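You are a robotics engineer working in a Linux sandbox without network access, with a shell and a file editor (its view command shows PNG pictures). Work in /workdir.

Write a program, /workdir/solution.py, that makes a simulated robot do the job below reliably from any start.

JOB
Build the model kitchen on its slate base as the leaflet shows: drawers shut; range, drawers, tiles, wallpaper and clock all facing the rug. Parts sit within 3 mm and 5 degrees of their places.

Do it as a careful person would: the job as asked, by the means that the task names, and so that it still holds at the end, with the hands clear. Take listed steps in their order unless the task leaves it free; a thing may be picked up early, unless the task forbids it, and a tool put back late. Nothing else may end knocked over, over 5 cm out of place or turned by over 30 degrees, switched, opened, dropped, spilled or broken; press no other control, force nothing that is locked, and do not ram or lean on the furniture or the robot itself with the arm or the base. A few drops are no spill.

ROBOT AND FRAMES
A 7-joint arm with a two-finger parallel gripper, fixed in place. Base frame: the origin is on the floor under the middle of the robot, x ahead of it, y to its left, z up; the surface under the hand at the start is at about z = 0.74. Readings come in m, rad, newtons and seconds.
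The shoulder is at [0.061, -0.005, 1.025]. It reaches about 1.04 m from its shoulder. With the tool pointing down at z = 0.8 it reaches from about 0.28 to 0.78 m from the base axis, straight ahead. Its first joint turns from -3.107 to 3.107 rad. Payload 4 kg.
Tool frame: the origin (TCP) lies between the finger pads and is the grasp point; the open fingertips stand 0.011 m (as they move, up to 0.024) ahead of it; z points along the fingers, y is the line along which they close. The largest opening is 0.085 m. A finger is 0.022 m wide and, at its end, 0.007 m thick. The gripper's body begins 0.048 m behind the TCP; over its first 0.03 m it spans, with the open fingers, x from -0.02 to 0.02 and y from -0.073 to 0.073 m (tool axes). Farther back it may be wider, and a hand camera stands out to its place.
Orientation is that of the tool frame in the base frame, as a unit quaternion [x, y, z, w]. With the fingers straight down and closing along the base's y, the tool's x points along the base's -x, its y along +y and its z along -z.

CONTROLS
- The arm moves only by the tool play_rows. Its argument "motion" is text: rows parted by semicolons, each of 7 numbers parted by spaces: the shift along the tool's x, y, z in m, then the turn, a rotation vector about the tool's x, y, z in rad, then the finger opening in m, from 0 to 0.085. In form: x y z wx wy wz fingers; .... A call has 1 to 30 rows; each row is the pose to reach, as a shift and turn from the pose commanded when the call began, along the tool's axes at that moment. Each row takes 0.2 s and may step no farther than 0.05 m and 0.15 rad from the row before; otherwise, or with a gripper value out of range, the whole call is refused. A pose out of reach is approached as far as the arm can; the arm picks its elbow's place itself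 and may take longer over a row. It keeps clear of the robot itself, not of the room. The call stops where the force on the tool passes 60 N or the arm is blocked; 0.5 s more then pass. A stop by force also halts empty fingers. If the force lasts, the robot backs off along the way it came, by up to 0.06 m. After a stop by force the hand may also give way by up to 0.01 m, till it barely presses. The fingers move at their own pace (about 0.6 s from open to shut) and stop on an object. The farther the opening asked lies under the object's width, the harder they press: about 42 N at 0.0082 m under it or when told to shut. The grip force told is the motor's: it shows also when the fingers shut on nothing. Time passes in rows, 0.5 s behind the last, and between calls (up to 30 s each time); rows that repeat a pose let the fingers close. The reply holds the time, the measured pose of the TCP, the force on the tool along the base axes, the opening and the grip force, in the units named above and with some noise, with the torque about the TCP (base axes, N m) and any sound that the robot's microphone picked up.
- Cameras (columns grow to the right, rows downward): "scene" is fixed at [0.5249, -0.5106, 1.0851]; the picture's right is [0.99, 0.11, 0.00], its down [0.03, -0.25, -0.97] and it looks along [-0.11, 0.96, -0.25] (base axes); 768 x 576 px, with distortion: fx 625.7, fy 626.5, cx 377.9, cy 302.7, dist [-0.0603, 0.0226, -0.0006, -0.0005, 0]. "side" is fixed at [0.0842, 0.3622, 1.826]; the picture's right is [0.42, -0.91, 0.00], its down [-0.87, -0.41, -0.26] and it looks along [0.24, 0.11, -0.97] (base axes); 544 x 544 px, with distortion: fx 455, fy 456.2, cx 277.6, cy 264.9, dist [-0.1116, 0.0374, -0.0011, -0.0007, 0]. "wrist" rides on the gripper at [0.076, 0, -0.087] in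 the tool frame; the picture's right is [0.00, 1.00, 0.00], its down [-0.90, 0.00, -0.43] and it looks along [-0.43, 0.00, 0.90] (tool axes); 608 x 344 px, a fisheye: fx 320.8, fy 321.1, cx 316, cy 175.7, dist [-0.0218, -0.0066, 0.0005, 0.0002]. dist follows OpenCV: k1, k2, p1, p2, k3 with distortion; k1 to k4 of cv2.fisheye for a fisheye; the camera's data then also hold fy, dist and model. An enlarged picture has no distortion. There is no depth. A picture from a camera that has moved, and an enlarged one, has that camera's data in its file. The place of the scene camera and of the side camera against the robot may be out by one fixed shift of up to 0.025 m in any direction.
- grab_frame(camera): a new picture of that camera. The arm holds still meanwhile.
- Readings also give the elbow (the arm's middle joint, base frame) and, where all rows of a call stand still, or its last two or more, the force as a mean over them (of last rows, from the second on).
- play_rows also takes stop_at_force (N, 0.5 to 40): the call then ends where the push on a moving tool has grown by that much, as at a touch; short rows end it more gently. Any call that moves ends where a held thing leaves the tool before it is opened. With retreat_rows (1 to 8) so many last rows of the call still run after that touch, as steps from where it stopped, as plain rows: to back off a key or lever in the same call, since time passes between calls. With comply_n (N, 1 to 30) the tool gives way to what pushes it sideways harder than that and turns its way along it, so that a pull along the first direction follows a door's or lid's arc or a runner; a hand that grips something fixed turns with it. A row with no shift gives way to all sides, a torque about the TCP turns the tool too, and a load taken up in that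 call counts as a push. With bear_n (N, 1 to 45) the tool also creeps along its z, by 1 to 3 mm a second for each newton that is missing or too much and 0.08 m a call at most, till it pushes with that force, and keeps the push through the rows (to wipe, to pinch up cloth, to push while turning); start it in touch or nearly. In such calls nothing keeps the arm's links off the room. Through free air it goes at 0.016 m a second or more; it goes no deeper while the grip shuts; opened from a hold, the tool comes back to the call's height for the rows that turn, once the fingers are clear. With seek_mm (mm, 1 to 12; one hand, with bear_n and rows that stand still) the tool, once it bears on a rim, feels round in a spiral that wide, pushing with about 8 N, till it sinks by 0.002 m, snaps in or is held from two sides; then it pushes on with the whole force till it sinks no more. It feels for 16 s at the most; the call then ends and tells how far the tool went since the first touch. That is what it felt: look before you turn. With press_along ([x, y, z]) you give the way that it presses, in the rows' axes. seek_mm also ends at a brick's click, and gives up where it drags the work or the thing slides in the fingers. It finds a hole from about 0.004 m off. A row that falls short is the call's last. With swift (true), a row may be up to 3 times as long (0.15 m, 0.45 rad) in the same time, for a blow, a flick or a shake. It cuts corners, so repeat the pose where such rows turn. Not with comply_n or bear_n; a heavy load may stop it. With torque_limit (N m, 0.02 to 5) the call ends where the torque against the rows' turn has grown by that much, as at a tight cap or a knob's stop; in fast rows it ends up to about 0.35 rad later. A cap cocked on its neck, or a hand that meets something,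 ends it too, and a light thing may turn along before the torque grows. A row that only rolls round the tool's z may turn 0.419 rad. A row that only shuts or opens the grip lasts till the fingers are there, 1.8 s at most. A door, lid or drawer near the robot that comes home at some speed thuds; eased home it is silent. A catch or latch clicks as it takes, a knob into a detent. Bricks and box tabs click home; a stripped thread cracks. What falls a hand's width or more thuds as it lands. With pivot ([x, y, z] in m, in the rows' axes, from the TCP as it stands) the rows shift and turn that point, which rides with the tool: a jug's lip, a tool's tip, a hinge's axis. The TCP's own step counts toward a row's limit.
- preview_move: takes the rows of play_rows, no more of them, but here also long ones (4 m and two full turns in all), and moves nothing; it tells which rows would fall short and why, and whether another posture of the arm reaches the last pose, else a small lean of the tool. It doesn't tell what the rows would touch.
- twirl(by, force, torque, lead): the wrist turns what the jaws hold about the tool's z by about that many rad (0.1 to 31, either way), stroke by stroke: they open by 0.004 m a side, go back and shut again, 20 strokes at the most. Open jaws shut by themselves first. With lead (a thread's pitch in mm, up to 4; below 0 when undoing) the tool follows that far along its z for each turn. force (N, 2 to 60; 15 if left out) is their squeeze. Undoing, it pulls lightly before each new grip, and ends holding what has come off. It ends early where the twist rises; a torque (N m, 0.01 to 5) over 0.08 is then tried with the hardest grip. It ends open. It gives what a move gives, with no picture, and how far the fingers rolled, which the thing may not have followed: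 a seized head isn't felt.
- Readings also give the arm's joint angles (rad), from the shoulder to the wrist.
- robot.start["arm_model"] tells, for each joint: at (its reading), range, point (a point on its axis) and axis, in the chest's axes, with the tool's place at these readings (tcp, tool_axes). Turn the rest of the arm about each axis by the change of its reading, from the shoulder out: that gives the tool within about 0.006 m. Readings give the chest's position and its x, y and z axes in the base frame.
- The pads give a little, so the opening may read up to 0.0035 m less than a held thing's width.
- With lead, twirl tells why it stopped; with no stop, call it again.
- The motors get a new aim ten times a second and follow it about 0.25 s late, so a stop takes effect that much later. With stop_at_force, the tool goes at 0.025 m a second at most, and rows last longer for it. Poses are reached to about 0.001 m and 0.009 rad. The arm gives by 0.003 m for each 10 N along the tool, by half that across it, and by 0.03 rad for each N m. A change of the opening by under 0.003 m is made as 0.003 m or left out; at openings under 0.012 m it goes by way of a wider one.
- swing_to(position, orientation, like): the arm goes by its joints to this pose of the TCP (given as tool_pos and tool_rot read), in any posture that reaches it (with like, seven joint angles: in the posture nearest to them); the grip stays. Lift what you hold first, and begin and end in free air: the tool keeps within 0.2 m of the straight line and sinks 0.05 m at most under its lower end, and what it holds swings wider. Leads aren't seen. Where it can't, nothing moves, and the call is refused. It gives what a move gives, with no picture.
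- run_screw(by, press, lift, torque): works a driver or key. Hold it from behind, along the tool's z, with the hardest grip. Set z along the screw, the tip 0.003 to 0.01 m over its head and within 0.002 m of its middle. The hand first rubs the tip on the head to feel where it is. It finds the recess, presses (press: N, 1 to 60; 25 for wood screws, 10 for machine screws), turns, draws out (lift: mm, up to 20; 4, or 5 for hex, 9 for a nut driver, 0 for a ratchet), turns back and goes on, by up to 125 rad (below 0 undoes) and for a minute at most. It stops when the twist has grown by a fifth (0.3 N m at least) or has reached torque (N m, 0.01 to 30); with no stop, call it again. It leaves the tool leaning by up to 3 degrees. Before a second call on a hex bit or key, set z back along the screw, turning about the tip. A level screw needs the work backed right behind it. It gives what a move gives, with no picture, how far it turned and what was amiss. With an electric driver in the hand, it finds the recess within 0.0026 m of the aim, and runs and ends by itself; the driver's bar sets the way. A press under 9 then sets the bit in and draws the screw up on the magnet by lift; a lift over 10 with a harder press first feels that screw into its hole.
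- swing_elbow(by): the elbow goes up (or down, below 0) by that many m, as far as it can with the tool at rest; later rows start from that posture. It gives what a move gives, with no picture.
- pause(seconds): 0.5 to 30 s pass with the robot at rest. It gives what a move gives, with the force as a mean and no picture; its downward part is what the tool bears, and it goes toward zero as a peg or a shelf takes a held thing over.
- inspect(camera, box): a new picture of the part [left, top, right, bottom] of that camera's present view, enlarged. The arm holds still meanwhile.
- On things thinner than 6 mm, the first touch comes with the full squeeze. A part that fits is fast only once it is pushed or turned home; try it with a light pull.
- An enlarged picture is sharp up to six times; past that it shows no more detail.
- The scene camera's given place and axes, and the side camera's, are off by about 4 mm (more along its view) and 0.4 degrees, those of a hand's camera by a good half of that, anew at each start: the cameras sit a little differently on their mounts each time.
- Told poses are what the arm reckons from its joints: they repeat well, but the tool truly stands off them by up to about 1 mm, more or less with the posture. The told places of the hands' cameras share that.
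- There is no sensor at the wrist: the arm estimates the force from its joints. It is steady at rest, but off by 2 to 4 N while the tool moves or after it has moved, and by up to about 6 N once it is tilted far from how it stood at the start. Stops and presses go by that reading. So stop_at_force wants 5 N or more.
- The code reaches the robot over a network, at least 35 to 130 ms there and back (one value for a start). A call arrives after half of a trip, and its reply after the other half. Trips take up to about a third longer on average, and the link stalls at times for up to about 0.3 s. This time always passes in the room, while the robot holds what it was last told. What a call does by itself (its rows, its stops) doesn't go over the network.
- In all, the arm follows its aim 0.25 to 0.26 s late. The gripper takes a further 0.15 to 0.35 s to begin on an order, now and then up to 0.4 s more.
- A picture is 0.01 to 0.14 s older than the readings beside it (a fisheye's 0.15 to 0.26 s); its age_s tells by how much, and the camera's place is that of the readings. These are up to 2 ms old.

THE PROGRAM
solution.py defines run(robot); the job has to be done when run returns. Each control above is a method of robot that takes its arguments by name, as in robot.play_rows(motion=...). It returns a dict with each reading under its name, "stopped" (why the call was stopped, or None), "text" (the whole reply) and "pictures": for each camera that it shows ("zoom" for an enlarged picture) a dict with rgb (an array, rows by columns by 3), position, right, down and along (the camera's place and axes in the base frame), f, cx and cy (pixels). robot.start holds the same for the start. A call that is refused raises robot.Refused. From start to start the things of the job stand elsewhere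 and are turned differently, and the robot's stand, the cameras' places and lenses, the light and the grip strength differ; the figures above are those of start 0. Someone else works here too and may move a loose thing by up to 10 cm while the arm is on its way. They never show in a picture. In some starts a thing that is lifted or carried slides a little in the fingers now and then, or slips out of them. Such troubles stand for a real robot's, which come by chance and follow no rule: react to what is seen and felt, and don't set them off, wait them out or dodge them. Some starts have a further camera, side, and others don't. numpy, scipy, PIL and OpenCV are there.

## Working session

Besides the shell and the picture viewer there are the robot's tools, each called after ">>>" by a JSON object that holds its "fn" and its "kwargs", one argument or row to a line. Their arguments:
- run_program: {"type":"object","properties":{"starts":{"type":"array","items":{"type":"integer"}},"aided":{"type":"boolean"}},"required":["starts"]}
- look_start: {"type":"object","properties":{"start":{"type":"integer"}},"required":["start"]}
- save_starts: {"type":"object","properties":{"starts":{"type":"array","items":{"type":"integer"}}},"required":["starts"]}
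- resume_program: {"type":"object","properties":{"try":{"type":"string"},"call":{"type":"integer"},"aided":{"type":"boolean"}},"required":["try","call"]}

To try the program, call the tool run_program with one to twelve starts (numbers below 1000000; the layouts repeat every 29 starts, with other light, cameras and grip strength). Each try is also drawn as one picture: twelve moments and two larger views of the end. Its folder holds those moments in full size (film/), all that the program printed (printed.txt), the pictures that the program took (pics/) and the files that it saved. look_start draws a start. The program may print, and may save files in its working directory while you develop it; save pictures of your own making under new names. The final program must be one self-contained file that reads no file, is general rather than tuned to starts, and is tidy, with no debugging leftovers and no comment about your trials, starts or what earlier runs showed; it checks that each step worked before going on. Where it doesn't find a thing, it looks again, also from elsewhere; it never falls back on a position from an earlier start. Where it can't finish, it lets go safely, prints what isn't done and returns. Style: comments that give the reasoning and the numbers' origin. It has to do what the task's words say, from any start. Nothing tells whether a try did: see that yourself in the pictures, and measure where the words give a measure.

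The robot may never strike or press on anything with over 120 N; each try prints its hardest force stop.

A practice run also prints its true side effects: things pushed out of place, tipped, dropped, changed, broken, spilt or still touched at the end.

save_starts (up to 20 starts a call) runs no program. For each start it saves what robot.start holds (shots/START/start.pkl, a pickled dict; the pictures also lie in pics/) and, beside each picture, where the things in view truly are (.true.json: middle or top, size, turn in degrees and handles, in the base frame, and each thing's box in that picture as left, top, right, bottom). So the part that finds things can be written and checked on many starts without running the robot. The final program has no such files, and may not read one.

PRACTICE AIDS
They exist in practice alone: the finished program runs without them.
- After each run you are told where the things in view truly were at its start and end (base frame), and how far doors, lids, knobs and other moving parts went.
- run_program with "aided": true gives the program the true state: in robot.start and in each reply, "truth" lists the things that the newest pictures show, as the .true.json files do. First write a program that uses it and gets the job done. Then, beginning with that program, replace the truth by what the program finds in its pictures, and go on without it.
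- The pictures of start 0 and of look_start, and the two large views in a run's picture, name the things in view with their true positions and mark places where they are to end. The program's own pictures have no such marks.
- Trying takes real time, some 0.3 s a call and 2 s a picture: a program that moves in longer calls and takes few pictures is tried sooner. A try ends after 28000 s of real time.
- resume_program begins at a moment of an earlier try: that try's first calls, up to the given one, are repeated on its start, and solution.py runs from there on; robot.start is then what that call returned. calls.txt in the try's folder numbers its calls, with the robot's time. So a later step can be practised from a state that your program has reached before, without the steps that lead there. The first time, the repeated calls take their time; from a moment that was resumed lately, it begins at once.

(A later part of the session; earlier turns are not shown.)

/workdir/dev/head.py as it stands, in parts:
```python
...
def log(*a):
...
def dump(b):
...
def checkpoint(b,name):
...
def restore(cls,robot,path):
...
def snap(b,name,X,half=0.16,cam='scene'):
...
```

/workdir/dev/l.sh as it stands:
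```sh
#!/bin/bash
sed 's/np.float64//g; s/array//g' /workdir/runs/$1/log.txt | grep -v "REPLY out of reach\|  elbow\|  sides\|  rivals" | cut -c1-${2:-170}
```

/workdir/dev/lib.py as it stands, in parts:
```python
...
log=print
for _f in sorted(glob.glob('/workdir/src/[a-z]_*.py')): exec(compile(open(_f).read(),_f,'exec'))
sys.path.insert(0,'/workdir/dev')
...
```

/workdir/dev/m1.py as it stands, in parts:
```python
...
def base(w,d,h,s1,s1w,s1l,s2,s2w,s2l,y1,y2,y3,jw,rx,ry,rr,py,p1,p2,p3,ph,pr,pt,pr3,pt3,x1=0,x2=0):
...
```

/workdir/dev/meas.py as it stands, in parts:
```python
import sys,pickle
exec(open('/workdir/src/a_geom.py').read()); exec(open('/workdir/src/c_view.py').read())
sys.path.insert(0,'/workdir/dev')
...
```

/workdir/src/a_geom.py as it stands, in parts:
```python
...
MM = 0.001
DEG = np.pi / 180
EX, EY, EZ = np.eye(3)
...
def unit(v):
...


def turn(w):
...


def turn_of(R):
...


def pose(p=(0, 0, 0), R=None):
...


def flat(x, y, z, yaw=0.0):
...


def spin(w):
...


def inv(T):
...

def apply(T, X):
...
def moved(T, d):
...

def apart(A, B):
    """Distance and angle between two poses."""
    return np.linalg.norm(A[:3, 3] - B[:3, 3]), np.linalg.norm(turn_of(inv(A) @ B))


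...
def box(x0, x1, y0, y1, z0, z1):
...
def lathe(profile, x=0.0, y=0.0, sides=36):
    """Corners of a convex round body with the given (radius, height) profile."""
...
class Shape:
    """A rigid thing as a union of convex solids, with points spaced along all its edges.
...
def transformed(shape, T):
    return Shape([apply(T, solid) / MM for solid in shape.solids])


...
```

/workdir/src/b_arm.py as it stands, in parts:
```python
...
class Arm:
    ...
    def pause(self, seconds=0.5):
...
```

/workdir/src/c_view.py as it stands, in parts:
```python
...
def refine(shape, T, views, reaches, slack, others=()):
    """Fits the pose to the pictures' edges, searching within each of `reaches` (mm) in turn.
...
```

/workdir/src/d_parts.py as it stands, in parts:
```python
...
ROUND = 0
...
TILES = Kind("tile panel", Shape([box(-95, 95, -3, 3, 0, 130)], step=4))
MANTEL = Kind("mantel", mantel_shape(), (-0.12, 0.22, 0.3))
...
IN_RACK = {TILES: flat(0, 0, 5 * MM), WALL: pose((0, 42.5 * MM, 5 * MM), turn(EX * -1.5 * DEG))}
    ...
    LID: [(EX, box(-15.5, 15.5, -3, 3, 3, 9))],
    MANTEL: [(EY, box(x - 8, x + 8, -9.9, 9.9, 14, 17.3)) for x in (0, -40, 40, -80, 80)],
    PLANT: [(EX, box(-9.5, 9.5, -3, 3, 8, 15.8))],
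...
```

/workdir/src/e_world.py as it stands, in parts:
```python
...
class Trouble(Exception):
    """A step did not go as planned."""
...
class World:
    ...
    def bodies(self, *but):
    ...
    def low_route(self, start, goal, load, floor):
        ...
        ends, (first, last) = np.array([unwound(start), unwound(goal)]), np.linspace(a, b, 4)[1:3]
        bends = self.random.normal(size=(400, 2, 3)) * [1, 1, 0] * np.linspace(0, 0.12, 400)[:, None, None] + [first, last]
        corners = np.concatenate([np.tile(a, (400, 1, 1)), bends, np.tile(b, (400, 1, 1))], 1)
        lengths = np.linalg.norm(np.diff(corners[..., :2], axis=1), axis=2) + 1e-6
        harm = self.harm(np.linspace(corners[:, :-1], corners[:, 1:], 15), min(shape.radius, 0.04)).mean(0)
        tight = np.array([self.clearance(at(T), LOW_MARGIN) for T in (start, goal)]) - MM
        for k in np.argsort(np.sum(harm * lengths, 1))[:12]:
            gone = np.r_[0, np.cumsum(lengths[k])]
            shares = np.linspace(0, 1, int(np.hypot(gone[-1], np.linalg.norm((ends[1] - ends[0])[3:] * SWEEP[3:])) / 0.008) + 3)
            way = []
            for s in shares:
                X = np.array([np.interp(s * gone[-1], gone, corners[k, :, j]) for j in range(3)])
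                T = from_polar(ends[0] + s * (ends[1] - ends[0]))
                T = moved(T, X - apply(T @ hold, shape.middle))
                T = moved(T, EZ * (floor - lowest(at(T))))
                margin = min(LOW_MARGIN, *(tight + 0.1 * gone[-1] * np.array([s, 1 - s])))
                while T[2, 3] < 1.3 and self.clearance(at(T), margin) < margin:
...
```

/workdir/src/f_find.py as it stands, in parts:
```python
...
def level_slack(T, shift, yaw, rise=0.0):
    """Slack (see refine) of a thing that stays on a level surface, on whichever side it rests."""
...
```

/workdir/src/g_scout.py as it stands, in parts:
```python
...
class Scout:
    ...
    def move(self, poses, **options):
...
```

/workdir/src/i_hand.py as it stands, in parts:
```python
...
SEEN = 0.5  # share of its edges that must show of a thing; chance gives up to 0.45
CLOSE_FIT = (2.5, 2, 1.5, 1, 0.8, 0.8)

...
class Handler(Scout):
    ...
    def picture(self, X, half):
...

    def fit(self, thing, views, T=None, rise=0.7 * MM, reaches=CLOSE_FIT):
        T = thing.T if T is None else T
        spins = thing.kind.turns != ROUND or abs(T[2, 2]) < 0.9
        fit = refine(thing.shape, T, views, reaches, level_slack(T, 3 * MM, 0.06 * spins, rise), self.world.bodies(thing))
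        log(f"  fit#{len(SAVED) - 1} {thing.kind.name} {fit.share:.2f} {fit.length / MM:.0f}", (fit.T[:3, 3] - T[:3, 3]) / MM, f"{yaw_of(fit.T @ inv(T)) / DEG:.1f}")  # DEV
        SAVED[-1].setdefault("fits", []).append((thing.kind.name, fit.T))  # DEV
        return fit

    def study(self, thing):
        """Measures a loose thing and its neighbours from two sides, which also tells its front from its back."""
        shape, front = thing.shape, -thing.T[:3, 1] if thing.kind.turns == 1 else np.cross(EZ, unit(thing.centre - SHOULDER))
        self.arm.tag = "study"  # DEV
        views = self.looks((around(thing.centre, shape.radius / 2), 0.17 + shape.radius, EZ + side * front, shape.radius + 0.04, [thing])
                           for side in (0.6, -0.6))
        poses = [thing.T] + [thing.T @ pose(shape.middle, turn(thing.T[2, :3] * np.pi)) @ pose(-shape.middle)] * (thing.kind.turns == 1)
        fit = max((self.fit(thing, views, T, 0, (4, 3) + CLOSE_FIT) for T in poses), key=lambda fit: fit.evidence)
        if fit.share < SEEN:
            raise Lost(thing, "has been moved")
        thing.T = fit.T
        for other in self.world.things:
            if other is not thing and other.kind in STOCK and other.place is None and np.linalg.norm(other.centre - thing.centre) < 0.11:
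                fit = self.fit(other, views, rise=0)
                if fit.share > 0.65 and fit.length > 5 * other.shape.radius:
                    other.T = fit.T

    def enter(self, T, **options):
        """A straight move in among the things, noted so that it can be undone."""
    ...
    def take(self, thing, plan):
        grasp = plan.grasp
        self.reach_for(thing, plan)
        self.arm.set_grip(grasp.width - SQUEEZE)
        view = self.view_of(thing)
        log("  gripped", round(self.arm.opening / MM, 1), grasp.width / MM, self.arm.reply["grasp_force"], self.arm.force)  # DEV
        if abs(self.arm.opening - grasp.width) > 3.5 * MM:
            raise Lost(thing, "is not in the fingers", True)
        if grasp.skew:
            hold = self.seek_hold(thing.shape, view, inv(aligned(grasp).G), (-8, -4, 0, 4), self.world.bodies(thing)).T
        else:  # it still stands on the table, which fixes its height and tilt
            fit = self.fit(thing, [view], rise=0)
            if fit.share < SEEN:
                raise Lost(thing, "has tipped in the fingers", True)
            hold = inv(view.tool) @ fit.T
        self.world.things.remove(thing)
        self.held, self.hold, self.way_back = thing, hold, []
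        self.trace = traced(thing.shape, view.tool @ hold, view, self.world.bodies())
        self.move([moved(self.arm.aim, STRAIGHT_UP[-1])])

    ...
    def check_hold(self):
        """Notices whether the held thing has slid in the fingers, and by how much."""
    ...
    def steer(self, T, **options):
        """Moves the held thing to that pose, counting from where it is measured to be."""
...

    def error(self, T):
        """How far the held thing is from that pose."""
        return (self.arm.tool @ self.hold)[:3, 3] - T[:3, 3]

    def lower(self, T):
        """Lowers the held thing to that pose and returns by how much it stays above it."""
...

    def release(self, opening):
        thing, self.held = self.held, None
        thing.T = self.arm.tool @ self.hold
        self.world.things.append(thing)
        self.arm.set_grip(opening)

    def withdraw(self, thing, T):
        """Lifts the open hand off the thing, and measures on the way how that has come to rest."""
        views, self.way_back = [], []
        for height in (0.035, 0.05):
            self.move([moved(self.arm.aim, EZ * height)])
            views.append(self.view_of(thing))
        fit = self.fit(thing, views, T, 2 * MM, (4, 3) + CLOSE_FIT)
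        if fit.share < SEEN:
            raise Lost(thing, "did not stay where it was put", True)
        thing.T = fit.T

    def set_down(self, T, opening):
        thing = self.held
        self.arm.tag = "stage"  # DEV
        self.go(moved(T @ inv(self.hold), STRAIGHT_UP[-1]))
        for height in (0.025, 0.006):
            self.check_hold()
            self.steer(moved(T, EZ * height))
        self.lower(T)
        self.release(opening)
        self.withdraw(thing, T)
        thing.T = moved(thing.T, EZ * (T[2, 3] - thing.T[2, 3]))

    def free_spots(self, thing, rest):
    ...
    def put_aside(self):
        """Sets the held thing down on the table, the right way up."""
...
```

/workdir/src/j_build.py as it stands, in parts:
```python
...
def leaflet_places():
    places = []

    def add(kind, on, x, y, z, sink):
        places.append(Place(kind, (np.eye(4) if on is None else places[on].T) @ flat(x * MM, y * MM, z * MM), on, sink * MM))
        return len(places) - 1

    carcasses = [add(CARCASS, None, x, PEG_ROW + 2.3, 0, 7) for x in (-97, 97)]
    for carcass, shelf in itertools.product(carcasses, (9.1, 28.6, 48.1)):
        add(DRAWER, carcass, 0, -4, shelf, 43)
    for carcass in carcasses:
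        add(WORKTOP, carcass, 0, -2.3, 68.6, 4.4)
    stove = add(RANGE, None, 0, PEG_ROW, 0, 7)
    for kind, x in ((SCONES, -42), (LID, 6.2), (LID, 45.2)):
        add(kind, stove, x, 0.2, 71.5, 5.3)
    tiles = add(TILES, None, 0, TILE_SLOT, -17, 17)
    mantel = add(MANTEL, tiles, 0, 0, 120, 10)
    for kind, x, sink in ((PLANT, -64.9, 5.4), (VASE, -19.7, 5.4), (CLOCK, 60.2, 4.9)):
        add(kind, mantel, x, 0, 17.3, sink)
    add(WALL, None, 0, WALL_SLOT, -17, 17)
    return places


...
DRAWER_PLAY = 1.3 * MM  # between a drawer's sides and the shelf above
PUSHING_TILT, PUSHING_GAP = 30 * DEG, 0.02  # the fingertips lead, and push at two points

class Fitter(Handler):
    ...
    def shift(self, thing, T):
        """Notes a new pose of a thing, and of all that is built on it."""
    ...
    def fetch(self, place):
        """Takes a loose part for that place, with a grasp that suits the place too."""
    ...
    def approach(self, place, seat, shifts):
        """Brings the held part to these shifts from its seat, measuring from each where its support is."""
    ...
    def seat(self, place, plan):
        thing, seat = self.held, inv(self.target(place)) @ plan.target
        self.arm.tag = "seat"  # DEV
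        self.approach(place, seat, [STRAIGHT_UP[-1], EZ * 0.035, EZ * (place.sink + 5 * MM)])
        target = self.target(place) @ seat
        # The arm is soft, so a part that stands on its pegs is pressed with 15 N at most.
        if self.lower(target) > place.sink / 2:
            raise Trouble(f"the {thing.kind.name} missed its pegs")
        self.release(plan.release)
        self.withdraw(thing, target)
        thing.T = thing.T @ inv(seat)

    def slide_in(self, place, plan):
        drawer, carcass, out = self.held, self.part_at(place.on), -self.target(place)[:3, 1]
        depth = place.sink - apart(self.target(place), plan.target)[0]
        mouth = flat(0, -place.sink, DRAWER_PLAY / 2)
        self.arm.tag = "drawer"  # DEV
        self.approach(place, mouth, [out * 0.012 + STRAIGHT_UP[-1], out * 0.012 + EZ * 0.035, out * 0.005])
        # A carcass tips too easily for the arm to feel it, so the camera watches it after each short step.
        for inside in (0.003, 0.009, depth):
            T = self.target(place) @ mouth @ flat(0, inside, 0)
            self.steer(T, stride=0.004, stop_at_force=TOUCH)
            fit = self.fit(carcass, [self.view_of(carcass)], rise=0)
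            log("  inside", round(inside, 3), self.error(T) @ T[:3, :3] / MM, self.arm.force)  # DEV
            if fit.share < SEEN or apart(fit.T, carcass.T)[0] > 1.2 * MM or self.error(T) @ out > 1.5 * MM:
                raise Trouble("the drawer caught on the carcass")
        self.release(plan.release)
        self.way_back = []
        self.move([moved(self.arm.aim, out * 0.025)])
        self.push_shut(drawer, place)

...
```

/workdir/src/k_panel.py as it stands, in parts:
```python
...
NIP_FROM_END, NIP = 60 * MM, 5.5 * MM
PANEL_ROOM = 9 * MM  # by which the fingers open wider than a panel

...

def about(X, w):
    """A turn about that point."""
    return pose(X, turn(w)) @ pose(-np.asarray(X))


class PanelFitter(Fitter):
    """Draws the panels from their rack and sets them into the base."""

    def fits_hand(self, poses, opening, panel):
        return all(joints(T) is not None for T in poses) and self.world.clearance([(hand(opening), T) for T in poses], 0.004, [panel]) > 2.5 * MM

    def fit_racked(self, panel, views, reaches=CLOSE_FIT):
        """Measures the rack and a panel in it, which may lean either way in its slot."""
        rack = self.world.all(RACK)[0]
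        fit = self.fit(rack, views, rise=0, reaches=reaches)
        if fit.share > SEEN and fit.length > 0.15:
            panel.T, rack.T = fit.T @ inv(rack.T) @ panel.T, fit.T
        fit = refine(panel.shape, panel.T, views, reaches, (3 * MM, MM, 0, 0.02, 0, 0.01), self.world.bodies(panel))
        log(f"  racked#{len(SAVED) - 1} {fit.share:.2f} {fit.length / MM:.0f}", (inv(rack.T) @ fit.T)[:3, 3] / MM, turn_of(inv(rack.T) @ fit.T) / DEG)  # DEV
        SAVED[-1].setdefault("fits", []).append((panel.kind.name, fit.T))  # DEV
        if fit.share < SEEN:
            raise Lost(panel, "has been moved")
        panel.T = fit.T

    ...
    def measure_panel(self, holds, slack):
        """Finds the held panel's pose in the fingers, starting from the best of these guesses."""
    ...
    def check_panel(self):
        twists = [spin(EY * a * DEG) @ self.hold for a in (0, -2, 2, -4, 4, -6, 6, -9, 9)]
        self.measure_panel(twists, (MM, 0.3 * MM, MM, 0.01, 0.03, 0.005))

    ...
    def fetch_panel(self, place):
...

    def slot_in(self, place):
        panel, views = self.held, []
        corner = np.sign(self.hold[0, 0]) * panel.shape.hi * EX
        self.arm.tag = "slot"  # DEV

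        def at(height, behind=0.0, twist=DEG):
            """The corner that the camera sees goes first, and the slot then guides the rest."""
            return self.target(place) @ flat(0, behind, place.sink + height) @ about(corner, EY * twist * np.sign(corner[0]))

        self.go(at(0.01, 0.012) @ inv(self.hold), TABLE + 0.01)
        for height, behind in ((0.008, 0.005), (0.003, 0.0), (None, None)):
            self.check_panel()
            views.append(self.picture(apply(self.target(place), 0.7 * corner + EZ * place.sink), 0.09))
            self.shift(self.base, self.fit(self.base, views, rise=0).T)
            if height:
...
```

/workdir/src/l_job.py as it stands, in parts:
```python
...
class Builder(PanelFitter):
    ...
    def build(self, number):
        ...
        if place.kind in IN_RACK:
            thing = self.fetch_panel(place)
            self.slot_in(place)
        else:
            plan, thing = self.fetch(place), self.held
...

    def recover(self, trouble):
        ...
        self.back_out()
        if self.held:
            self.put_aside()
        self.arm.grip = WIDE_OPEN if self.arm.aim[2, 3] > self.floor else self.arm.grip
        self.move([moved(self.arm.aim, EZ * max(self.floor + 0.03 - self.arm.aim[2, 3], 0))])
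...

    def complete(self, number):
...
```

```bash
cd /workdir && cat > dev/ed.py <<'E'
def sub(f,a,b):
    f='/workdir/src/'+f; s=open(f).read(); assert s.count(a)==1,(f,a,s.count(a)); open(f,'w').write(s.replace(a,b))
def cut(f,a,b,new):
    """replace from a up to (not including) b; b None = end of file"""
    f='/workdir/src/'+f; s=open(f).read(); assert s.count(a)==1,(f,a,s.count(a)); i=s.index(a); j=len(s) if b is None else s.index(b,i+len(a)); open(f,'w').write(s[:i]+new+s[j:])
E
python3 - <<'E'
exec(open('/workdir/dev/ed.py').read())
sub('d_parts.py','box(x - 8, x + 8, -9.9, 9.9, 14, 17.3))','box(x - 8, x + 8, -9.9, 9.9, 5, 17.3))')
sub('e_world.py','SWEEP[3:])) / 0.008) + 3)','SWEEP[3:])) / 0.012) + 3)')
sub('a_geom.py','''def apart(A, B):''','''def about(X, w):
    """A turn about that point."""
    return pose(X, turn(w)) @ pose(-np.asarray(X))


def apart(A, B):''')
sub('a_geom.py','''    return Shape([apply(T, solid) / MM for solid in shape.solids])''','''    return Shape([apply(T, solid) / MM for solid in shape.solids], step=4)''')
cut('k_panel.py','def about(X, w):','class PanelFitter','')
f='i_hand.py'
sub(f,'''CLOSE_FIT = (2.5''','''LIFT = EZ * 0.045
CLOSE_FIT = (2.5''')
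sub(f,'''    def fit(self, thing, views, T=None, rise=0.7 * MM, reaches=CLOSE_FIT):
        T = thing.T if T is None else T
        spins = thing.kind.turns != ROUND or abs(T[2, 2]) < 0.9
        fit = refine(thing.shape, T, views, reaches, level_slack(T, 3 * MM, 0.06 * spins, rise), self.world.bodies(thing))
''','''    def fit(self, thing, views, T=None, reaches=CLOSE_FIT):
        """Measures a thing whose height is known. A panel stands in a slot, where it can lean."""
        T = thing.T if T is None else T
        slack = level_slack(T, 3 * MM, 0.06 * (thing.kind.turns != ROUND or abs(T[2, 2]) < 0.9))
        if thing.kind in IN_RACK:
            slack = (3 * MM, 0.5 * MM, 0, 0.02, 0, 0.005)
        fit = refine(thing.shape, T, views, reaches, slack, self.world.bodies(thing))
''')
s=open('/workdir/src/'+f).read()
s=s.replace(', rise=0)',')').replace('self.fit(thing, views, T, 0, (4, 3)','self.fit(thing, views, T, (4, 3)').replace('self.fit(thing, views, T, 2 * MM, (4, 3)','self.fit(thing, views, T, (4, 3)')
s=s.replace('        self.move([moved(self.arm.aim, STRAIGHT_UP[-1])])','        self.move([moved(self.arm.aim, LIFT)])')
s=s.replace('''        self.go(moved(T @ inv(self.hold), STRAIGHT_UP[-1]))
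        for height in (0.025, 0.006):
            self.check_hold()
            self.steer(moved(T, EZ * height))
''','''        self.go(moved(T @ inv(self.hold), EZ * 0.025))
        for height in (0.012, 0.005):
            self.check_hold()
            self.steer(moved(T, EZ * height))
''')
s=s.replace('''        thing.T = moved(thing.T, EZ * (T[2, 3] - thing.T[2, 3]))
''','')
open('/workdir/src/'+f,'w').write(s)
sub(f,'''    def error(self, T):''','''    def square_up(self, T):
        """Steers to that pose with the last half degree put right too, by turning farther off and back."""
        for _ in range(2):
            w = turn_of(inv(T) @ self.arm.tool @ self.hold) * [1, 0, 1]
            if np.linalg.norm(w) > 0.004:
                self.steer(T @ spin(unit(w) * 0.025))
            self.steer(T)

    def error(self, T):''')
sub(f,'''    def release(self, opening):''','''    def feel_in(self, T, depth, offsets):
        """Lowers the held thing to T, `depth` under the rim of its socket; if it stands on that, it hops to the next offset.

        The arm is soft, so it presses with 15 N at most.
        """
        up = self.arm.aim
        down = moved(up, -self.error(T) - EZ * 0.5 * MM)
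        self.way_back.append(up)
        for k, offset in enumerate(offsets):
            hop = [moved(up, offsets[k - 1]), moved(up, offset)] if k else []
            self.move(hop + [moved(down, offset)], stride=0.004, pressing=True)
            self.arm.pause()
            log("  feel", offset / MM, self.error(T) @ T[:3, :3] / MM, self.arm.force)  # DEV
            if self.error(T)[2] < depth / 2:
                return
        raise Trouble(f"the {self.held.kind.name} does not go into its place")

    def release(self, opening):''')
f='j_build.py'
s=open('/workdir/src/'+f).read().replace(', rise=0)',')'); open('/workdir/src/'+f,'w').write(s)
sub(f,'''PUSHING_TILT,''','''PEG_TRIES = np.vstack([np.zeros((1, 3)), lathe([(1.4 * MM, 0)], sides=6)[[0, 3, 1, 4, 2, 5]]])  # a peg's point finds a hole 1.3 mm off
PUSHING_TILT,''')
sub(f,'''        self.approach(place, seat, [STRAIGHT_UP[-1], EZ * 0.035, EZ * (place.sink + 5 * MM)])
        target = self.target(place) @ seat
        # The arm is soft, so a part that stands on its pegs is pressed with 15 N at most.
        if self.lower(target) > place.sink / 2:
            raise Trouble(f"the {thing.kind.name} missed its pegs")
''','''        self.approach(place, seat, np.outer(place.sink + np.array([0.025, 0.01, 0.004]), EZ))
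        target = self.target(place) @ seat
        self.feel_in(target, place.sink, PEG_TRIES)
''')
sub(f,'[out * 0.012 + STRAIGHT_UP[-1], out * 0.012 + EZ * 0.035, out * 0.005]','[out * 0.012 + EZ * 0.04, out * 0.012 + EZ * 0.015, out * 0.005]')
f='k_panel.py'
sub(f,'self.fit(rack, views, rise=0, reaches=reaches)','self.fit(rack, views, reaches=reaches)')
sub(f,'''        twists = [spin(EY * a * DEG) @ self.hold for a in (0, -2, 2, -4, 4, -6, 6, -9, 9)]
        self.measure_panel(twists,''','''        slid = [moved(spin(EY * a * DEG) @ self.hold, EZ * z * MM) for z in (0, 3, 6) for a in (0, -2, 2, -4, 4, -6, 6, -9, 9)]
        self.measure_panel(slid,''')
sub(f,'''PANEL_ROOM = 9''','''SLOT_TRIES = np.array([0, 0.4, -0.4, 0.8, -0.8, 1.3, -1.3]) * MM  # a slot is 0.6 mm wider than its panel
PANEL_ROOM = 9''')
cut(f,'    def slot_in(self, place):',None,'''    def slanted(self, place, corner, depth, along, slant=1.0):
        """The pose of a long part whose corner is `depth` into the slot and `along` it, and whose other end is 6 mm higher."""
        side = np.sign(corner[0])
        return self.target(place) @ flat(side * along, 0, place.sink - depth) @ about(corner, EY * slant * 3 * MM / corner[0])

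    def ease_in(self, place, corner, along):
        """Sets a long part in, one corner first and clear of the slot's end. It slides to that end, and the slot guides the rest."""
        thing, last = self.held, self.slanted(place, corner, 4 * MM, along)
        self.feel_in(last, 4 * MM, np.outer(SLOT_TRIES, last[:3, 1]))
        end = -0.6 * MM * np.sign(along)
        for depth, along, slant in ((4 * MM, end, 1), (8 * MM, end, 0.8), (place.sink - MM, 0, 0), (place.sink + MM, 0, 0)):
            T = self.slanted(place, corner, depth, along, slant)
            self.enter(T @ inv(last) @ self.arm.aim, stride=0.002, pressing=True)
            self.arm.pause()
            log("  ease", round(depth / MM), self.error(T) @ T[:3, :3] / MM, turn_of(inv(T) @ self.arm.tool @ self.hold) / DEG, self.arm.force)  # DEV
            if self.error(T)[2] > 2.5 * MM:
                snap(self, thing.kind.name[:4] + "stuck", T[:3, 3] + EZ * 0.05)  # DEV
                raise Trouble(f"the {thing.kind.name} stuck on its way in")
            last = T
        self.release(self.arm.opening + PANEL_ROOM)
        self.withdraw(thing, self.target(place))
        snap(self, thing.kind.name[:4], self.base.T[:3, 3] + EZ * 0.08)  # DEV

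    def slot_in(self, place):
        """Sets a panel into the base. The picture shows its corner and the slot side by side."""
        corner, views, along = np.sign(self.hold[0, 0]) * self.held.shape.hi * EX, [], -3 * MM
        self.arm.tag = "slot"  # DEV
        behind = self.target(place)[:3, 1]
        self.go(moved(self.slanted(place, corner, -0.01, along), behind * 0.012) @ inv(self.hold), TABLE + 0.01)
        for height, off in ((0.008, 0.008), (0.004, 0.0), (0.003, 0.0), (None, None)):
            self.check_panel()
            views.append(self.picture(apply(self.target(place), 0.7 * corner + EZ * place.sink), 0.09))
            self.shift(self.base, self.fit(self.base, views).T)
            if height:
                (self.square_up if off else self.steer)(moved(self.slanted(place, corner, -height, along), behind * off))
            log("  corner", apply(inv(self.target(place)) @ self.arm.tool @ self.hold, corner) / MM - corner / MM, turn_of(inv(self.target(place)) @ self.arm.tool @ self.hold) / DEG)  # DEV
        self.ease_in(place, corner, along)

    def cap(self, place):
        """Sets the mantel on the tile panel. It hides that from above, so the panel is measured from in front."""
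        self.arm.tag = "mantel"  # DEV
        corner, along = np.sign(self.hold[0, 0]) * TILES.shape.hi * EX, 2 * MM
        front = -self.target(place)[:3, 1]
        self.approach(place, np.eye(4), [EZ * (place.sink + height) + front * 0.022 for height in (0.025, 0.008)])
        self.square_up(self.slanted(place, corner, -0.006, along))
        self.check_hold()
        self.steer(self.slanted(place, corner, -0.003, along))
        self.ease_in(place, corner, along)
''')
f='l_job.py'
sub(f,'''            thing = self.fetch_panel(place)
            self.slot_in(place)
''','''            thing = self.held or self.fetch_panel(place)
            self.slot_in(place)
        elif place.kind is MANTEL:
            self.fetch(place)
            thing = self.held
            self.cap(place)
''')
sub(f,'''        if self.held:
            self.put_aside()
''','''        if self.held and self.held.kind in IN_RACK:
            return
        if self.held:
            self.put_aside()
''')
E
grep -n "rise" src/*.py | cut -c1-160
cat > solution.py <<'E'
exec(open('/workdir/dev/head.py').read())
def run(robot):
    b=restore(Builder,robot,'023_start3/cp_13.pkl')
    for t in b.world.things:
        if t is b.base or t.place is not None: t.T=moved(t.T,EZ*0.5*MM)
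    if b.world.table is None:
        feet=np.vstack([apply(T,s.corners) for s,T in b.world.bodies()]); b.world.table=ConvexHull(feet[feet[:,2]<TABLE+0.01,:2]).equations
    try:
        for n in range(14,20): b.complete(n); checkpoint(b,str(n))
    except: log(traceback.format_exc())
    dump(b)
E
```

```text
src/f_find.py:11:def level_slack(T, shift, yaw, rise=0.0):
src/f_find.py:14:    return np.r_[shift * np.sqrt(np.maximum(1 - up ** 2, 0)) + rise * up, yaw * up]
```

>>> {"fn": "resume_program", "kwargs": {
  "try": "023_start3",
  "call": 1086
}}

```text
start 3: the program ran to its end; ended at 1592 s after 287 calls; force stops 0; side effects: km tiles is still touched; picture: runs/028_start3/film.png
truly, at the start (base frame, m): model range middle [0.244, 0.611, 0.778], turned -45.0 degrees; model hotplate lid middle [0.191, 0.514, 0.746], turned -107.0 degrees; model hotplate lid middle [0.177, 0.712, 0.746], turned 141.0 degrees; model scone board middle [0.68, 0.162, 0.749], turned 16.0 degrees; model unit carcass middle [0.036, 0.625, 0.776], turned -74.0 degrees; model worktop middle [0.086, 0.473, 0.744], turned -25.0 degrees; model drawer middle [0.41, 0.183, 0.749], turned 11.0 degrees; model drawer middle [0.495, 0.206, 0.749], turned -40.0 degrees; model drawer middle [0.337, 0.234, 0.749], turned 124.0 degrees; model unit carcass middle [0.141, 0.601, 0.776], turned 173.0 degrees; model worktop middle [0.182, 0.398, 0.744], turned -64.0 degrees; model drawer middle [0.478, 0.127, 0.749], turned -53.0 degrees; model drawer middle [0.548, 0.043, 0.749], turned -128.0 degrees; model drawer middle [0.576, 0.248, 0.749], turned -169.0 degrees; model tile panel middle [0.302, 0.709, 0.81], turned -35.0 degrees; model wallpaper wall middle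 [0.328, 0.746, 0.843], turned -35.0 degrees
truly, at the end (base frame, m): model range middle [0.371, 0.412, 0.8], turned -45.0 degrees; model hotplate lid middle [0.375, 0.408, 0.84], turned -107.0 degrees; model hotplate lid middle [0.403, 0.381, 0.84], turned 51.0 degrees; model scone board middle [0.341, 0.443, 0.843], turned 121.0 degrees; model unit carcass middle [0.304, 0.483, 0.798], turned -45.0 degrees; model worktop middle [0.302, 0.482, 0.835], turned -45.0 degrees; model drawer middle [0.438, 0.342, 0.78], turned -45.0 degrees; model drawer middle [0.3, 0.479, 0.819], turned -45.0 degrees; model drawer middle [0.437, 0.342, 0.819], turned -45.0 degrees; model unit carcass middle [0.441, 0.346, 0.798], turned -45.0 degrees; model worktop middle [0.439, 0.344, 0.835], turned -45.0 degrees; model drawer middle [0.437, 0.342, 0.799], turned -45.0 degrees; model drawer middle [0.301, 0.48, 0.78], turned -45.0 degrees; model drawer middle [0.301, 0.48, 0.799], turned -45.0 degrees; model tile panel middle [0.393, 0.434, 0.811], turned -45.0 degrees; model wallpaper wall middle [0.329, 0.747, 0.843], turned -35.0 degrees
```

```bash
cd /workdir && dev/l.sh 028_start3 | head -90; ls runs/028_start3
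```

```text
[1306] === 14 tile panel
[1327]   fit#1 rack 0.73 1159 [ 0.46 -0.52  0.  ] -0.1
[1327]   racked#1 0.75 1170 [0.18 0.65 5.  ] [-0.08 -0.   -0.05]
[1327] plan tile panel 1 0.028
[1327]   nip 1 10.0
[1349]   fit#2 rack 0.72 668 [-0.33  0.28 -0.  ] 0.2
[1349]   racked#2 0.87 255 [-0.33  0.56  5.  ] [-0.06 -0.   -0.11]
[1351]   fit#3 rack 0.68 1212 [-0.16  0.04 -0.  ] 0.0
[1351]   racked#3 0.82 533 [-0.3   0.43  5.  ] [-0.07 -0.   -0.08]
[1354]   gripped 6.3 7.0623580652110265 35.8 [1.68 2.86 2.05]
[1358]   panel#4 0.93 232 [ 0.46 -0.3  -0.75] [ 5.11 -0.47  0.06] 6.3
[1358]   stand 10.0 4.892958373691859 12.0
[1361]   lowered [0.43 0.64 0.03] [0.97 2.57 4.51]
[1366]   gripped 6.0 6.0 35.5 [0.12 3.53 2.05]
[1368]   panel#5 0.93 125 [-1.63 -0.06 -0.12] [ 0.1  -0.09  0.02] 6.0
[1368]   low way (31, (0.003))
[1380]   panel#6 0.95 125 [ 0.12  0.03 -0.11] [-0.11  0.08  0.02] 6.0
[1381]   fit#7 base 0.80 1070 [ 0.02 -0.1  -0.  ] 0.0
[1385]   corner [-4.25  6.45 25.44] [-0.08  1.95  0.1 ]
[1386]   panel#8 0.96 124 [ 0.09 -0.   -0.11] [-0.02  0.04 -0.01] 6.0
[1387]   fit#9 base 0.80 2226 [-0.03  0.05 -0.  ] -0.0
[1388]   corner [-2.59  0.11 20.31] [-0.13  2.09  0.11]
[1389]   panel#10 0.95 125 [-0.07  0.01 -0.06] [-0.01 -0.05  0.02] 6.0
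[1391]   fit#11 base 0.82 3384 [ 0.01  0.02 -0.  ] -0.0
[1392]   corner [-3.23  0.63 19.96] [-0.25  2.    0.13]
[1393]   panel#12 0.96 125 [-0.08 -0.   -0.2 ] [ 0.01 -0.01  0.01] 6.0
[1395]   fit#13 base 0.81 4544 [-0.    0.02 -0.  ] -0.0
[1395]   corner [-3.5   0.62 19.73] [-0.21  2.12  0.1 ]
[1397]   feel [0. 0. 0.] [ 0.46  0.01 -0.54] [1.35 1.97 0.75]
[1400]   ease 4 [ 0.43  0.55 -0.83] [0.12 0.2  0.04] [0.62 4.91 0.36]
[1402]   ease 8 [ 0.19  0.37 -0.66] [0.04 0.16 0.04] [0.62 5.89 1.35]
[1405]   ease 16 [0.94 0.65 1.39] [-0.08 -0.18  0.04] [-0.54  4.81  4.16]
[1407]   ease 18 [1.04 0.61 3.22] [-0.04 -0.29  0.04] [-0.76  4.46  7.19]
[1407] TROUBLE the tile panel stuck on its way in
[1417] === 14 tile panel
[1417]   low way (4, (0.0))
[1420]   panel#14 0.95 130 [ 0.46 -0.01 -0.06] [-0.01  0.36 -0.01] 6.0
[1422]   fit#15 base 0.81 1099 [0.18 0.23 0.  ] -0.0
[1424]   corner [-1.9   8.78 24.96] [ 0.08  1.86 -0.01]
[1425]   panel#16 0.95 124 [-0.32  0.02  0.16] [ 0.03 -0.17 -0.  ] 6.0
[1427]   fit#17 base 0.78 2172 [-0.14 -0.01 -0.  ] 0.0
[1428]   corner [-3.23  0.21 20.68] [0.1  1.69 0.01]
[1429]   panel#18 0.94 125 [-0.21 -0.03 -0.04] [-0.01 -0.1   0.01] 6.0
[1431]   fit#19 base 0.73 3289 [-0.18 -0.05 -0.  ] 0.0
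[1432]   corner [-2.94 -0.04 20.81] [ 0.09  1.6  -0.04]
[1433]   panel#20 0.95 124 [ 0.04 -0.02 -0.02] [0.   0.02 0.01] 6.0
[1434]   fit#21 base 0.74 4429 [-0.15 -0.08 -0.  ] -0.0
[1434]   corner [-3.18 -0.12 20.53] [ 0.04  1.77 -0.09]
[1437]   feel [0. 0. 0.] [-0.37 -0.35 -0.3 ] [3.41 0.2  1.93]
[1439]   ease 4 [ 0.44 -0.01 -0.85] [ 0.04 -0.08 -0.02] [ 1.05  2.01 -0.58]
[1441]   ease 8 [ 0.06 -0.06 -1.15] [ 0.07 -0.08  0.02] [ 3.4   3.32 -0.01]
[1444]   ease 16 [0.53 0.49 1.38] [ 0.15 -0.34  0.02] [1.36 0.32 2.96]
[1446]   ease 18 [0.53 0.63 3.38] [ 0.15 -0.34  0.02] [ 1.19 -0.52  6.31]
[1446] TROUBLE the tile panel stuck on its way in
[1455] === 14 tile panel
[1455]   low way (4, (0.0))
[1458]   panel#22 0.96 124 [0.19 0.   0.08] [ 0.    0.12 -0.01] 6.0
[1459]   fit#23 base 0.81 1079 [ 0.24  0.05 -0.  ] -0.0
[1461]   corner [-2.9   7.55 24.41] [-0.04  2.06  0.04]
[1462]   panel#24 0.96 124 [-0.19  0.01  0.18] [-0.02 -0.09 -0.01] 6.0
[1464]   fit#25 base 0.80 2180 [-0.08  0.   -0.  ] -0.0
[1465]   corner [-3.04  0.36 21.72] [0.09 1.91 0.04]
[1466]   panel#26 0.94 131 [ 0.13 -0.   -0.11] [0.03 0.02 0.01] 6.0
[1467]   fit#27 base 0.82 3322 [ 0.06  0.   -0.  ] -0.0
[1468]   corner [-2.64  0.26 19.13] [-0.03  1.99  0.06]
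[1470]   panel#28 0.95 124 [ 0.08 -0.03  0.05] [0.01 0.08 0.01] 6.0
[1471]   fit#29 base 0.81 4464 [-0.03 -0.04 -0.  ] 0.0
[1471]   corner [-3.15  0.12 19.25] [0.01 2.16 0.03]
[1474]   feel [0. 0. 0.] [-0.13 -0.26 -0.55] [0.66 3.37 1.01]
[1476]   ease 4 [ 0.23 -0.69 -0.74] [-0.03  0.26  0.06] [ 1.86  3.8  -2.02]
[1478]   ease 8 [ 0.13 -0.11 -0.61] [0.04 0.15 0.06] [-0.01  3.5  -0.35]
[1481]   ease 16 [ 0.77 -0.16  1.47] [ 0.02 -0.14  0.06] [0.68 2.34 3.11]
[1483]   ease 18 [ 0.96 -0.01  3.27] [-0.04 -0.29  0.06] [0.41 1.75 6.6 ]
[1483] TROUBLE the tile panel stuck on its way in
[1491] === 14 tile panel
[1491]   low way (4, (0.0))
[1494]   panel#30 0.95 124 [-0.12  0.02  0.04] [ 0.    0.   -0.01] 6.0
[1495]   fit#31 base 0.82 1048 [-0.12  0.12  0.  ] 0.0
[1497]   corner [-2.85  8.1  25.52] [-0.1   1.67  0.05]
[1498]   panel#32 0.96 124 [-0.04  0.    0.06] [-0.02 -0.04 -0.01] 6.0
[1500]   fit#33 base 0.81 2145 [-0.   -0.03  0.  ] -0.0
[1501]   corner [-2.77 -0.06 20.77] [-0.02  1.67  0.04]
[1502]   panel#34 0.93 131 [-0.09  0.01 -0.1 ] [-0.01 -0.03 -0.01] 6.0
[1504]   fit#35 base 0.80 3264 [ 0.1   0.02 -0.  ] -0.0
[1504]   corner [-3.07  0.62 20.9 ] [-0.03  1.64  0.04]
[1506]   panel#36 0.93 130 [ 0.12 -0.02 -0.03] [0.01 0.06 0.02] 6.0
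[1507]   fit#37 base 0.80 4380 [ 0.05  0.01 -0.  ] 0.0
[1507]   corner [-3.27  0.11 20.08] [-0.08  1.87  0.04]
[1510]   feel [0. 0. 0.] [-0.22  0.04 -0.5 ] [4.09 2.19 0.04]
[1512]   ease 4 [ 0.28  0.08 -0.39] [-0.12 -0.15  0.05] [ 0.84  1.8  -1.99]
calls.txt
film
film.png
log.pkl
log.txt
my_tilestuck.png
pics
printed.txt
solution.py
```

```bash
cd /workdir && python3 - <<'E'
exec(open('/workdir/dev/ed.py').read())
sub('j_build.py','TILE_SLOT, -17, 17','TILE_SLOT, -16, 16')
sub('j_build.py','WALL_SLOT, -17, 17','WALL_SLOT, -16, 16')
sub('k_panel.py','(8 * MM, end, 0.8), (place.sink - MM, 0, 0), (place.sink + MM, 0, 0)):','(7 * MM, end, 0.7), (place.sink, 0, 0)):')
sub('k_panel.py','if self.error(T)[2] > 2.5 * MM:','if self.error(T)[2] > 1.5 * MM + 0.15 * depth:')
sub('f_find.py','shift, yaw, rise=0.0):','shift, yaw):')
sub('f_find.py',' + rise * up,',',')
E
```

```text
(no output)
```

>>> {"fn": "resume_program", "kwargs": {
  "try": "023_start3",
  "call": 1086
}}

```text
start 3: the program ran to its end; ended at 1848 s after 447 calls; force stops 0; side effects: none; picture: runs/029_start3/film.png
truly, at the start (base frame, m): model range middle [0.244, 0.611, 0.778], turned -45.0 degrees; model hotplate lid middle [0.191, 0.514, 0.746], turned -107.0 degrees; model hotplate lid middle [0.177, 0.712, 0.746], turned 141.0 degrees; model scone board middle [0.68, 0.162, 0.749], turned 16.0 degrees; model unit carcass middle [0.036, 0.625, 0.776], turned -74.0 degrees; model worktop middle [0.086, 0.473, 0.744], turned -25.0 degrees; model drawer middle [0.41, 0.183, 0.749], turned 11.0 degrees; model drawer middle [0.495, 0.206, 0.749], turned -40.0 degrees; model drawer middle [0.337, 0.234, 0.749], turned 124.0 degrees; model unit carcass middle [0.141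, 0.601, 0.776], turned 173.0 degrees; model worktop middle [0.182, 0.398, 0.744], turned -64.0 degrees; model drawer middle [0.478, 0.127, 0.749], turned -53.0 degrees; model drawer middle [0.548, 0.043, 0.749], turned -128.0 degrees; model drawer middle [0.576, 0.248, 0.749], turned -169.0 degrees; model tile panel middle [0.302, 0.709, 0.81], turned -35.0 degrees; model wallpaper wall middle [0.328, 0.746, 0.843], turned -35.0 degrees
truly, at the end (base frame, m): model range middle [0.371, 0.412, 0.8], turned -45.0 degrees; model hotplate lid middle [0.375, 0.408, 0.84], turned -107.0 degrees; model hotplate lid middle [0.403, 0.38, 0.84], turned 51.0 degrees; model scone board middle [0.341, 0.442, 0.843], turned 121.0 degrees; model unit carcass middle [0.304, 0.483, 0.798], turned -45.0 degrees; model worktop middle [0.302, 0.481, 0.835], turned -45.0 degrees; model drawer middle [0.438, 0.342, 0.78], turned -45.0 degrees; model drawer middle [0.3, 0.479, 0.819], turned -45.0 degrees; model drawer middle [0.436, 0.342, 0.819], turned -45.0 degrees; model unit carcass middle [0.441, 0.345, 0.798], turned -45.0 degrees; model worktop middle [0.439, 0.344, 0.835], turned -45.0 degrees; model drawer middle [0.437, 0.342, 0.799], turned -45.0 degrees; model drawer middle [0.3, 0.48, 0.78], turned -45.0 degrees; model drawer middle [0.301, 0.48, 0.799], turned -45.0 degrees; model tile panel middle [0.391, 0.433, 0.811], turned -45.0 degrees; model wallpaper wall middle [0.441, 0.411, 0.836], turned -45.0 degrees
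```

```bash
cd /workdir && dev/l.sh 029_start3 | sed -n '/ease 4/,$p' | head -100; ls runs/029_start3
```

```text
[1400]   ease 4 [ 0.66 -0.38 -0.33] [-0.08 -0.43 -0.  ] [ 1.04  1.39 -1.67]
[1402]   ease 7 [ 0.37  0.21 -0.61] [-0.01 -0.36 -0.11] [1.12 2.82 0.75]
[1405]   ease 16 [0.41 0.37 1.7 ] [ 0.05 -0.43  0.04] [1.39 3.8  3.43]
[1410]   fit#15 tile panel 0.80 603 [ 0.28  0.17 -0.  ] -0.1
[1410] BUILT 14 tile panel [ 0.08  0.32 -0.  ] -0.1
[1410] CHECKPOINT 14 1164
[1410] === 15 mantel
[1425]   fit#17 mantel 0.65 1706 [ 0.41 -0.5   0.  ] -0.0
[1425]   fit#17 mantel 0.60 1706 [ 0.4  -0.48  0.  ] -0.0
[1425] plan mantel 0.63 [80.    0.   26.34] [ 0.  0. -1.] 0.0398 0.0318
[1431]   fit#18 mantel 0.90 428 [ 0.07 -0.    0.  ] -0.0
[1431]   fit#18 mantel 0.90 428 [ 0.07 -0.    0.  ] -0.0
[1433]   fit#19 mantel 0.89 264 [-0.04  0.   -0.  ] 0.1
[1433]   fit#19 mantel 0.90 691 [-0.01  0.01  0.  ] 0.0
[1436]   fit#20 mantel 0.90 210 [-0.01 -0.07 -0.  ] -0.0
[1436]   fit#20 mantel 0.90 902 [ 0.   -0.02  0.  ] -0.0
[1439]   gripped 19.5 19.8 26.3 [2.18 2.32 0.62]
[1439]   fit#21 mantel 0.87 168 [-0.94 -0.84 -0.  ] -0.3
[1440]   low way (24, (0.0))
[1448]   held#22 0.70
[1449]   fit#23 tile panel 0.82 133 [-0.43  0.48 -0.  ] -0.1
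[1451]   held#24 0.72
[1452]   fit#25 tile panel 0.84 240 [ 0.06 -0.1   0.  ] -0.0
[1456]   held#26 0.73
[1459]   feel [ 0.  0. -0.] [ 0.15 -0.08 -0.24] [0.88 3.21 0.09]
[1461]   ease 4 [-0.28  0.12 -0.55] [-0.3   0.    0.28] [ 2.12  3.37 -1.46]
[1463]   ease 7 [-0.35  0.27 -0.43] [0.03 0.06 0.29] [ 1.15  0.92 -1.91]
[1465]   ease 10 [-0.16  0.73  2.09] [-0.06  0.05  0.18] [-0.65  2.65  1.17]
[1470]   fit#28 mantel 0.72 709 [-0.61  0.61  0.  ] 0.4
[1470] BUILT 15 mantel [-1.09  0.2  -0.  ] 0.2
[1470] CHECKPOINT 15 1220
[1470] === 16 plant
[1493]   fit#30 plant 0.90 132 [ 0.12 -0.12  0.  ] 0.0
[1493]   fit#30 vase 0.69 215 [-0.12  0.19 -0.  ] -0.0
[1493]   fit#30 clock 0.77 302 [-0.23 -0.28 -0.  ] -2.1
[1493] plan plant 0.28 [ 0.    0.   29.37] [ 0.  0. -1.] 0.039 0.031
[1501]   fit#31 plant 0.94 61 [-0.04 -0.06 -0.  ] 0.0
[1501]   fit#31 plant 0.94 61 [-0.04 -0.06 -0.  ] 0.0
[1504]   fit#32 plant 0.92 66 [ 0.13  0.09 -0.  ] 0.0
[1504]   fit#32 plant 0.92 128 [ 0.06  0.04 -0.  ] -0.0
[1507]   fit#33 plant 0.92 68 [ 0.09  0.07 -0.  ] -0.0
[1507]   fit#33 plant 0.92 195 [ 0.03  0.02 -0.  ] -0.0
[1509]   gripped 18.9 19.0 32.5 [1.66 2.89 1.35]
[1509]   fit#34 plant 0.82 62 [-0.3   0.17  0.  ] -0.0
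[1510]   low way (43, (0.0))
[1523]   held#35 0.85
[1525]   fit#36 mantel 0.78 655 [-0.76 -0.9   0.  ] 0.1
[1527]   held#37 0.89
[1528]   fit#38 mantel 0.77 1206 [ 0.06  0.01 -0.  ] -0.0
[1530]   held#39 0.88
[1531]   fit#40 mantel 0.77 1737 [-0.05  0.05  0.  ] -0.0
[1533]   feel [0. 0. 0.] [0.21 1.1  2.46] [2.48 1.42 7.43]
[1539]   fit#42 plant 0.75 90 [-0.27 -0.17  0.  ] -0.0
[1539] BUILT 16 plant [-0.94 -1.29  0.  ] 0.3
[1539] CHECKPOINT 16 1273
[1539] === 17 vase
[1562]   fit#44 vase 0.71 219 [ 0.21  0.12 -0.  ] 0.0
[1562]   fit#44 clock 0.71 337 [0.12 0.24 0.  ] -0.4
[1562] plan vase 0.42 [ 0.    0.   26.18] [ 0.  0. -1.] 0.0388 0.0308
[1569]   fit#45 vase 0.81 110 [-0.08 -0.13 -0.  ] 0.0
[1569]   fit#45 vase 0.81 110 [-0.08 -0.13 -0.  ] 0.0
[1572]   fit#46 vase 0.78 105 [ 0.03 -0.03 -0.  ] 0.0
[1572]   fit#46 vase 0.79 214 [ 0.01 -0.01 -0.  ] 0.0
[1574]   fit#47 vase 0.76 102 [ 0.17 -0.23 -0.  ] -0.0
[1574]   fit#47 vase 0.77 316 [ 0.03 -0.06 -0.  ] 0.0
[1577]   gripped 18.3 18.8 28.9 [2.2  0.85 1.13]
[1577]   fit#48 vase 0.75 80 [-0.2  -0.31  0.  ] -0.0
[1578]   low way (45, (0.0))
[1592]   held#49 0.77
[1593]   fit#50 mantel 0.73 331 [ 0.74  0.4  -0.  ] -0.1
[1595]   held#51 0.77
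[1596]   fit#52 mantel 0.76 623 [-0.01 -0.03  0.  ] 0.0
[1598]   held#53 0.75
[1600]   fit#54 mantel 0.77 879 [-0.05  0.04  0.  ] -0.0
[1602]   feel [0. 0. 0.] [0.9  0.36 1.83] [0.38 2.35 2.47]
[1608]   fit#56 vase 0.73 220 [-1.19 -1.68  0.  ] -0.0
[1608] BUILT 17 vase [-0.12 -2.18  0.  ] 0.2
[1608] CHECKPOINT 17 1328
[1608] === 18 clock
[1626]   fit#58 clock 0.67 376 [-0.06 -0.2  -0.  ] 0.0
[1626]   fit#58 clock 0.74 379 [-0.13 -0.26 -0.  ] 0.1
[1626] plan clock 0.13 [ 0.    0.   37.84] [ 0.  0. -1.] 0.0482 0.0402
[1637]   fit#59 clock 0.81 155 [-0.05  0.07 -0.  ] -0.1
[1637]   fit#59 clock 0.81 155 [-0.05  0.07 -0.  ] -0.1
[1639]   fit#60 clock 0.74 161 [ 0.19  0.21 -0.  ] 0.2
[1639]   fit#60 clock 0.75 316 [ 0.08  0.09 -0.  ] 0.1
[1642]   fit#61 clock 0.76 168 [ 0.07 -0.17 -0.  ] 0.1
[1642]   fit#61 clock 0.75 484 [ 0.04 -0.06 -0.  ] 0.1
[1645]   gripped 27.6 28.2 33.1 [ 0.79  1.93 -1.27]
[1645]   fit#62 clock 0.74 140 [ 0.05 -0.16 -0.  ] -0.3
[1646]   low way (29, (0.0))
[1655]   held#63 0.85
[1656]   fit#64 mantel 0.73 613 [-1.18 -2.42  0.  ] -0.1
[1659]   held#65 0.85
[1660]   fit#66 mantel 0.70 1159 [-0.19 -0.07  0.  ] 0.1
[1662]   held#67 0.87
[1663]   fit#68 mantel 0.71 1659 [-0.06  0.09 -0.  ] 0.0
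[1666]   feel [0. 0. 0.] [0.32 1.26 2.56] [1.23 0.75 5.58]
[1669]   feel [1.4 0.  0. ] [1.17 1.68 2.26] [-0.21  3.    2.74]
[1675]   fit#70 clock 0.83 272 [ 1.53 -0.58 -0.  ] -0.2
calls.txt
cp_14.pkl
cp_15.pkl
cp_16.pkl
cp_17.pkl
cp_18.pkl
film
film.png
log.pkl
log.txt
my_mant.png
my_tile.png
pics
printed.txt
solution.py
```

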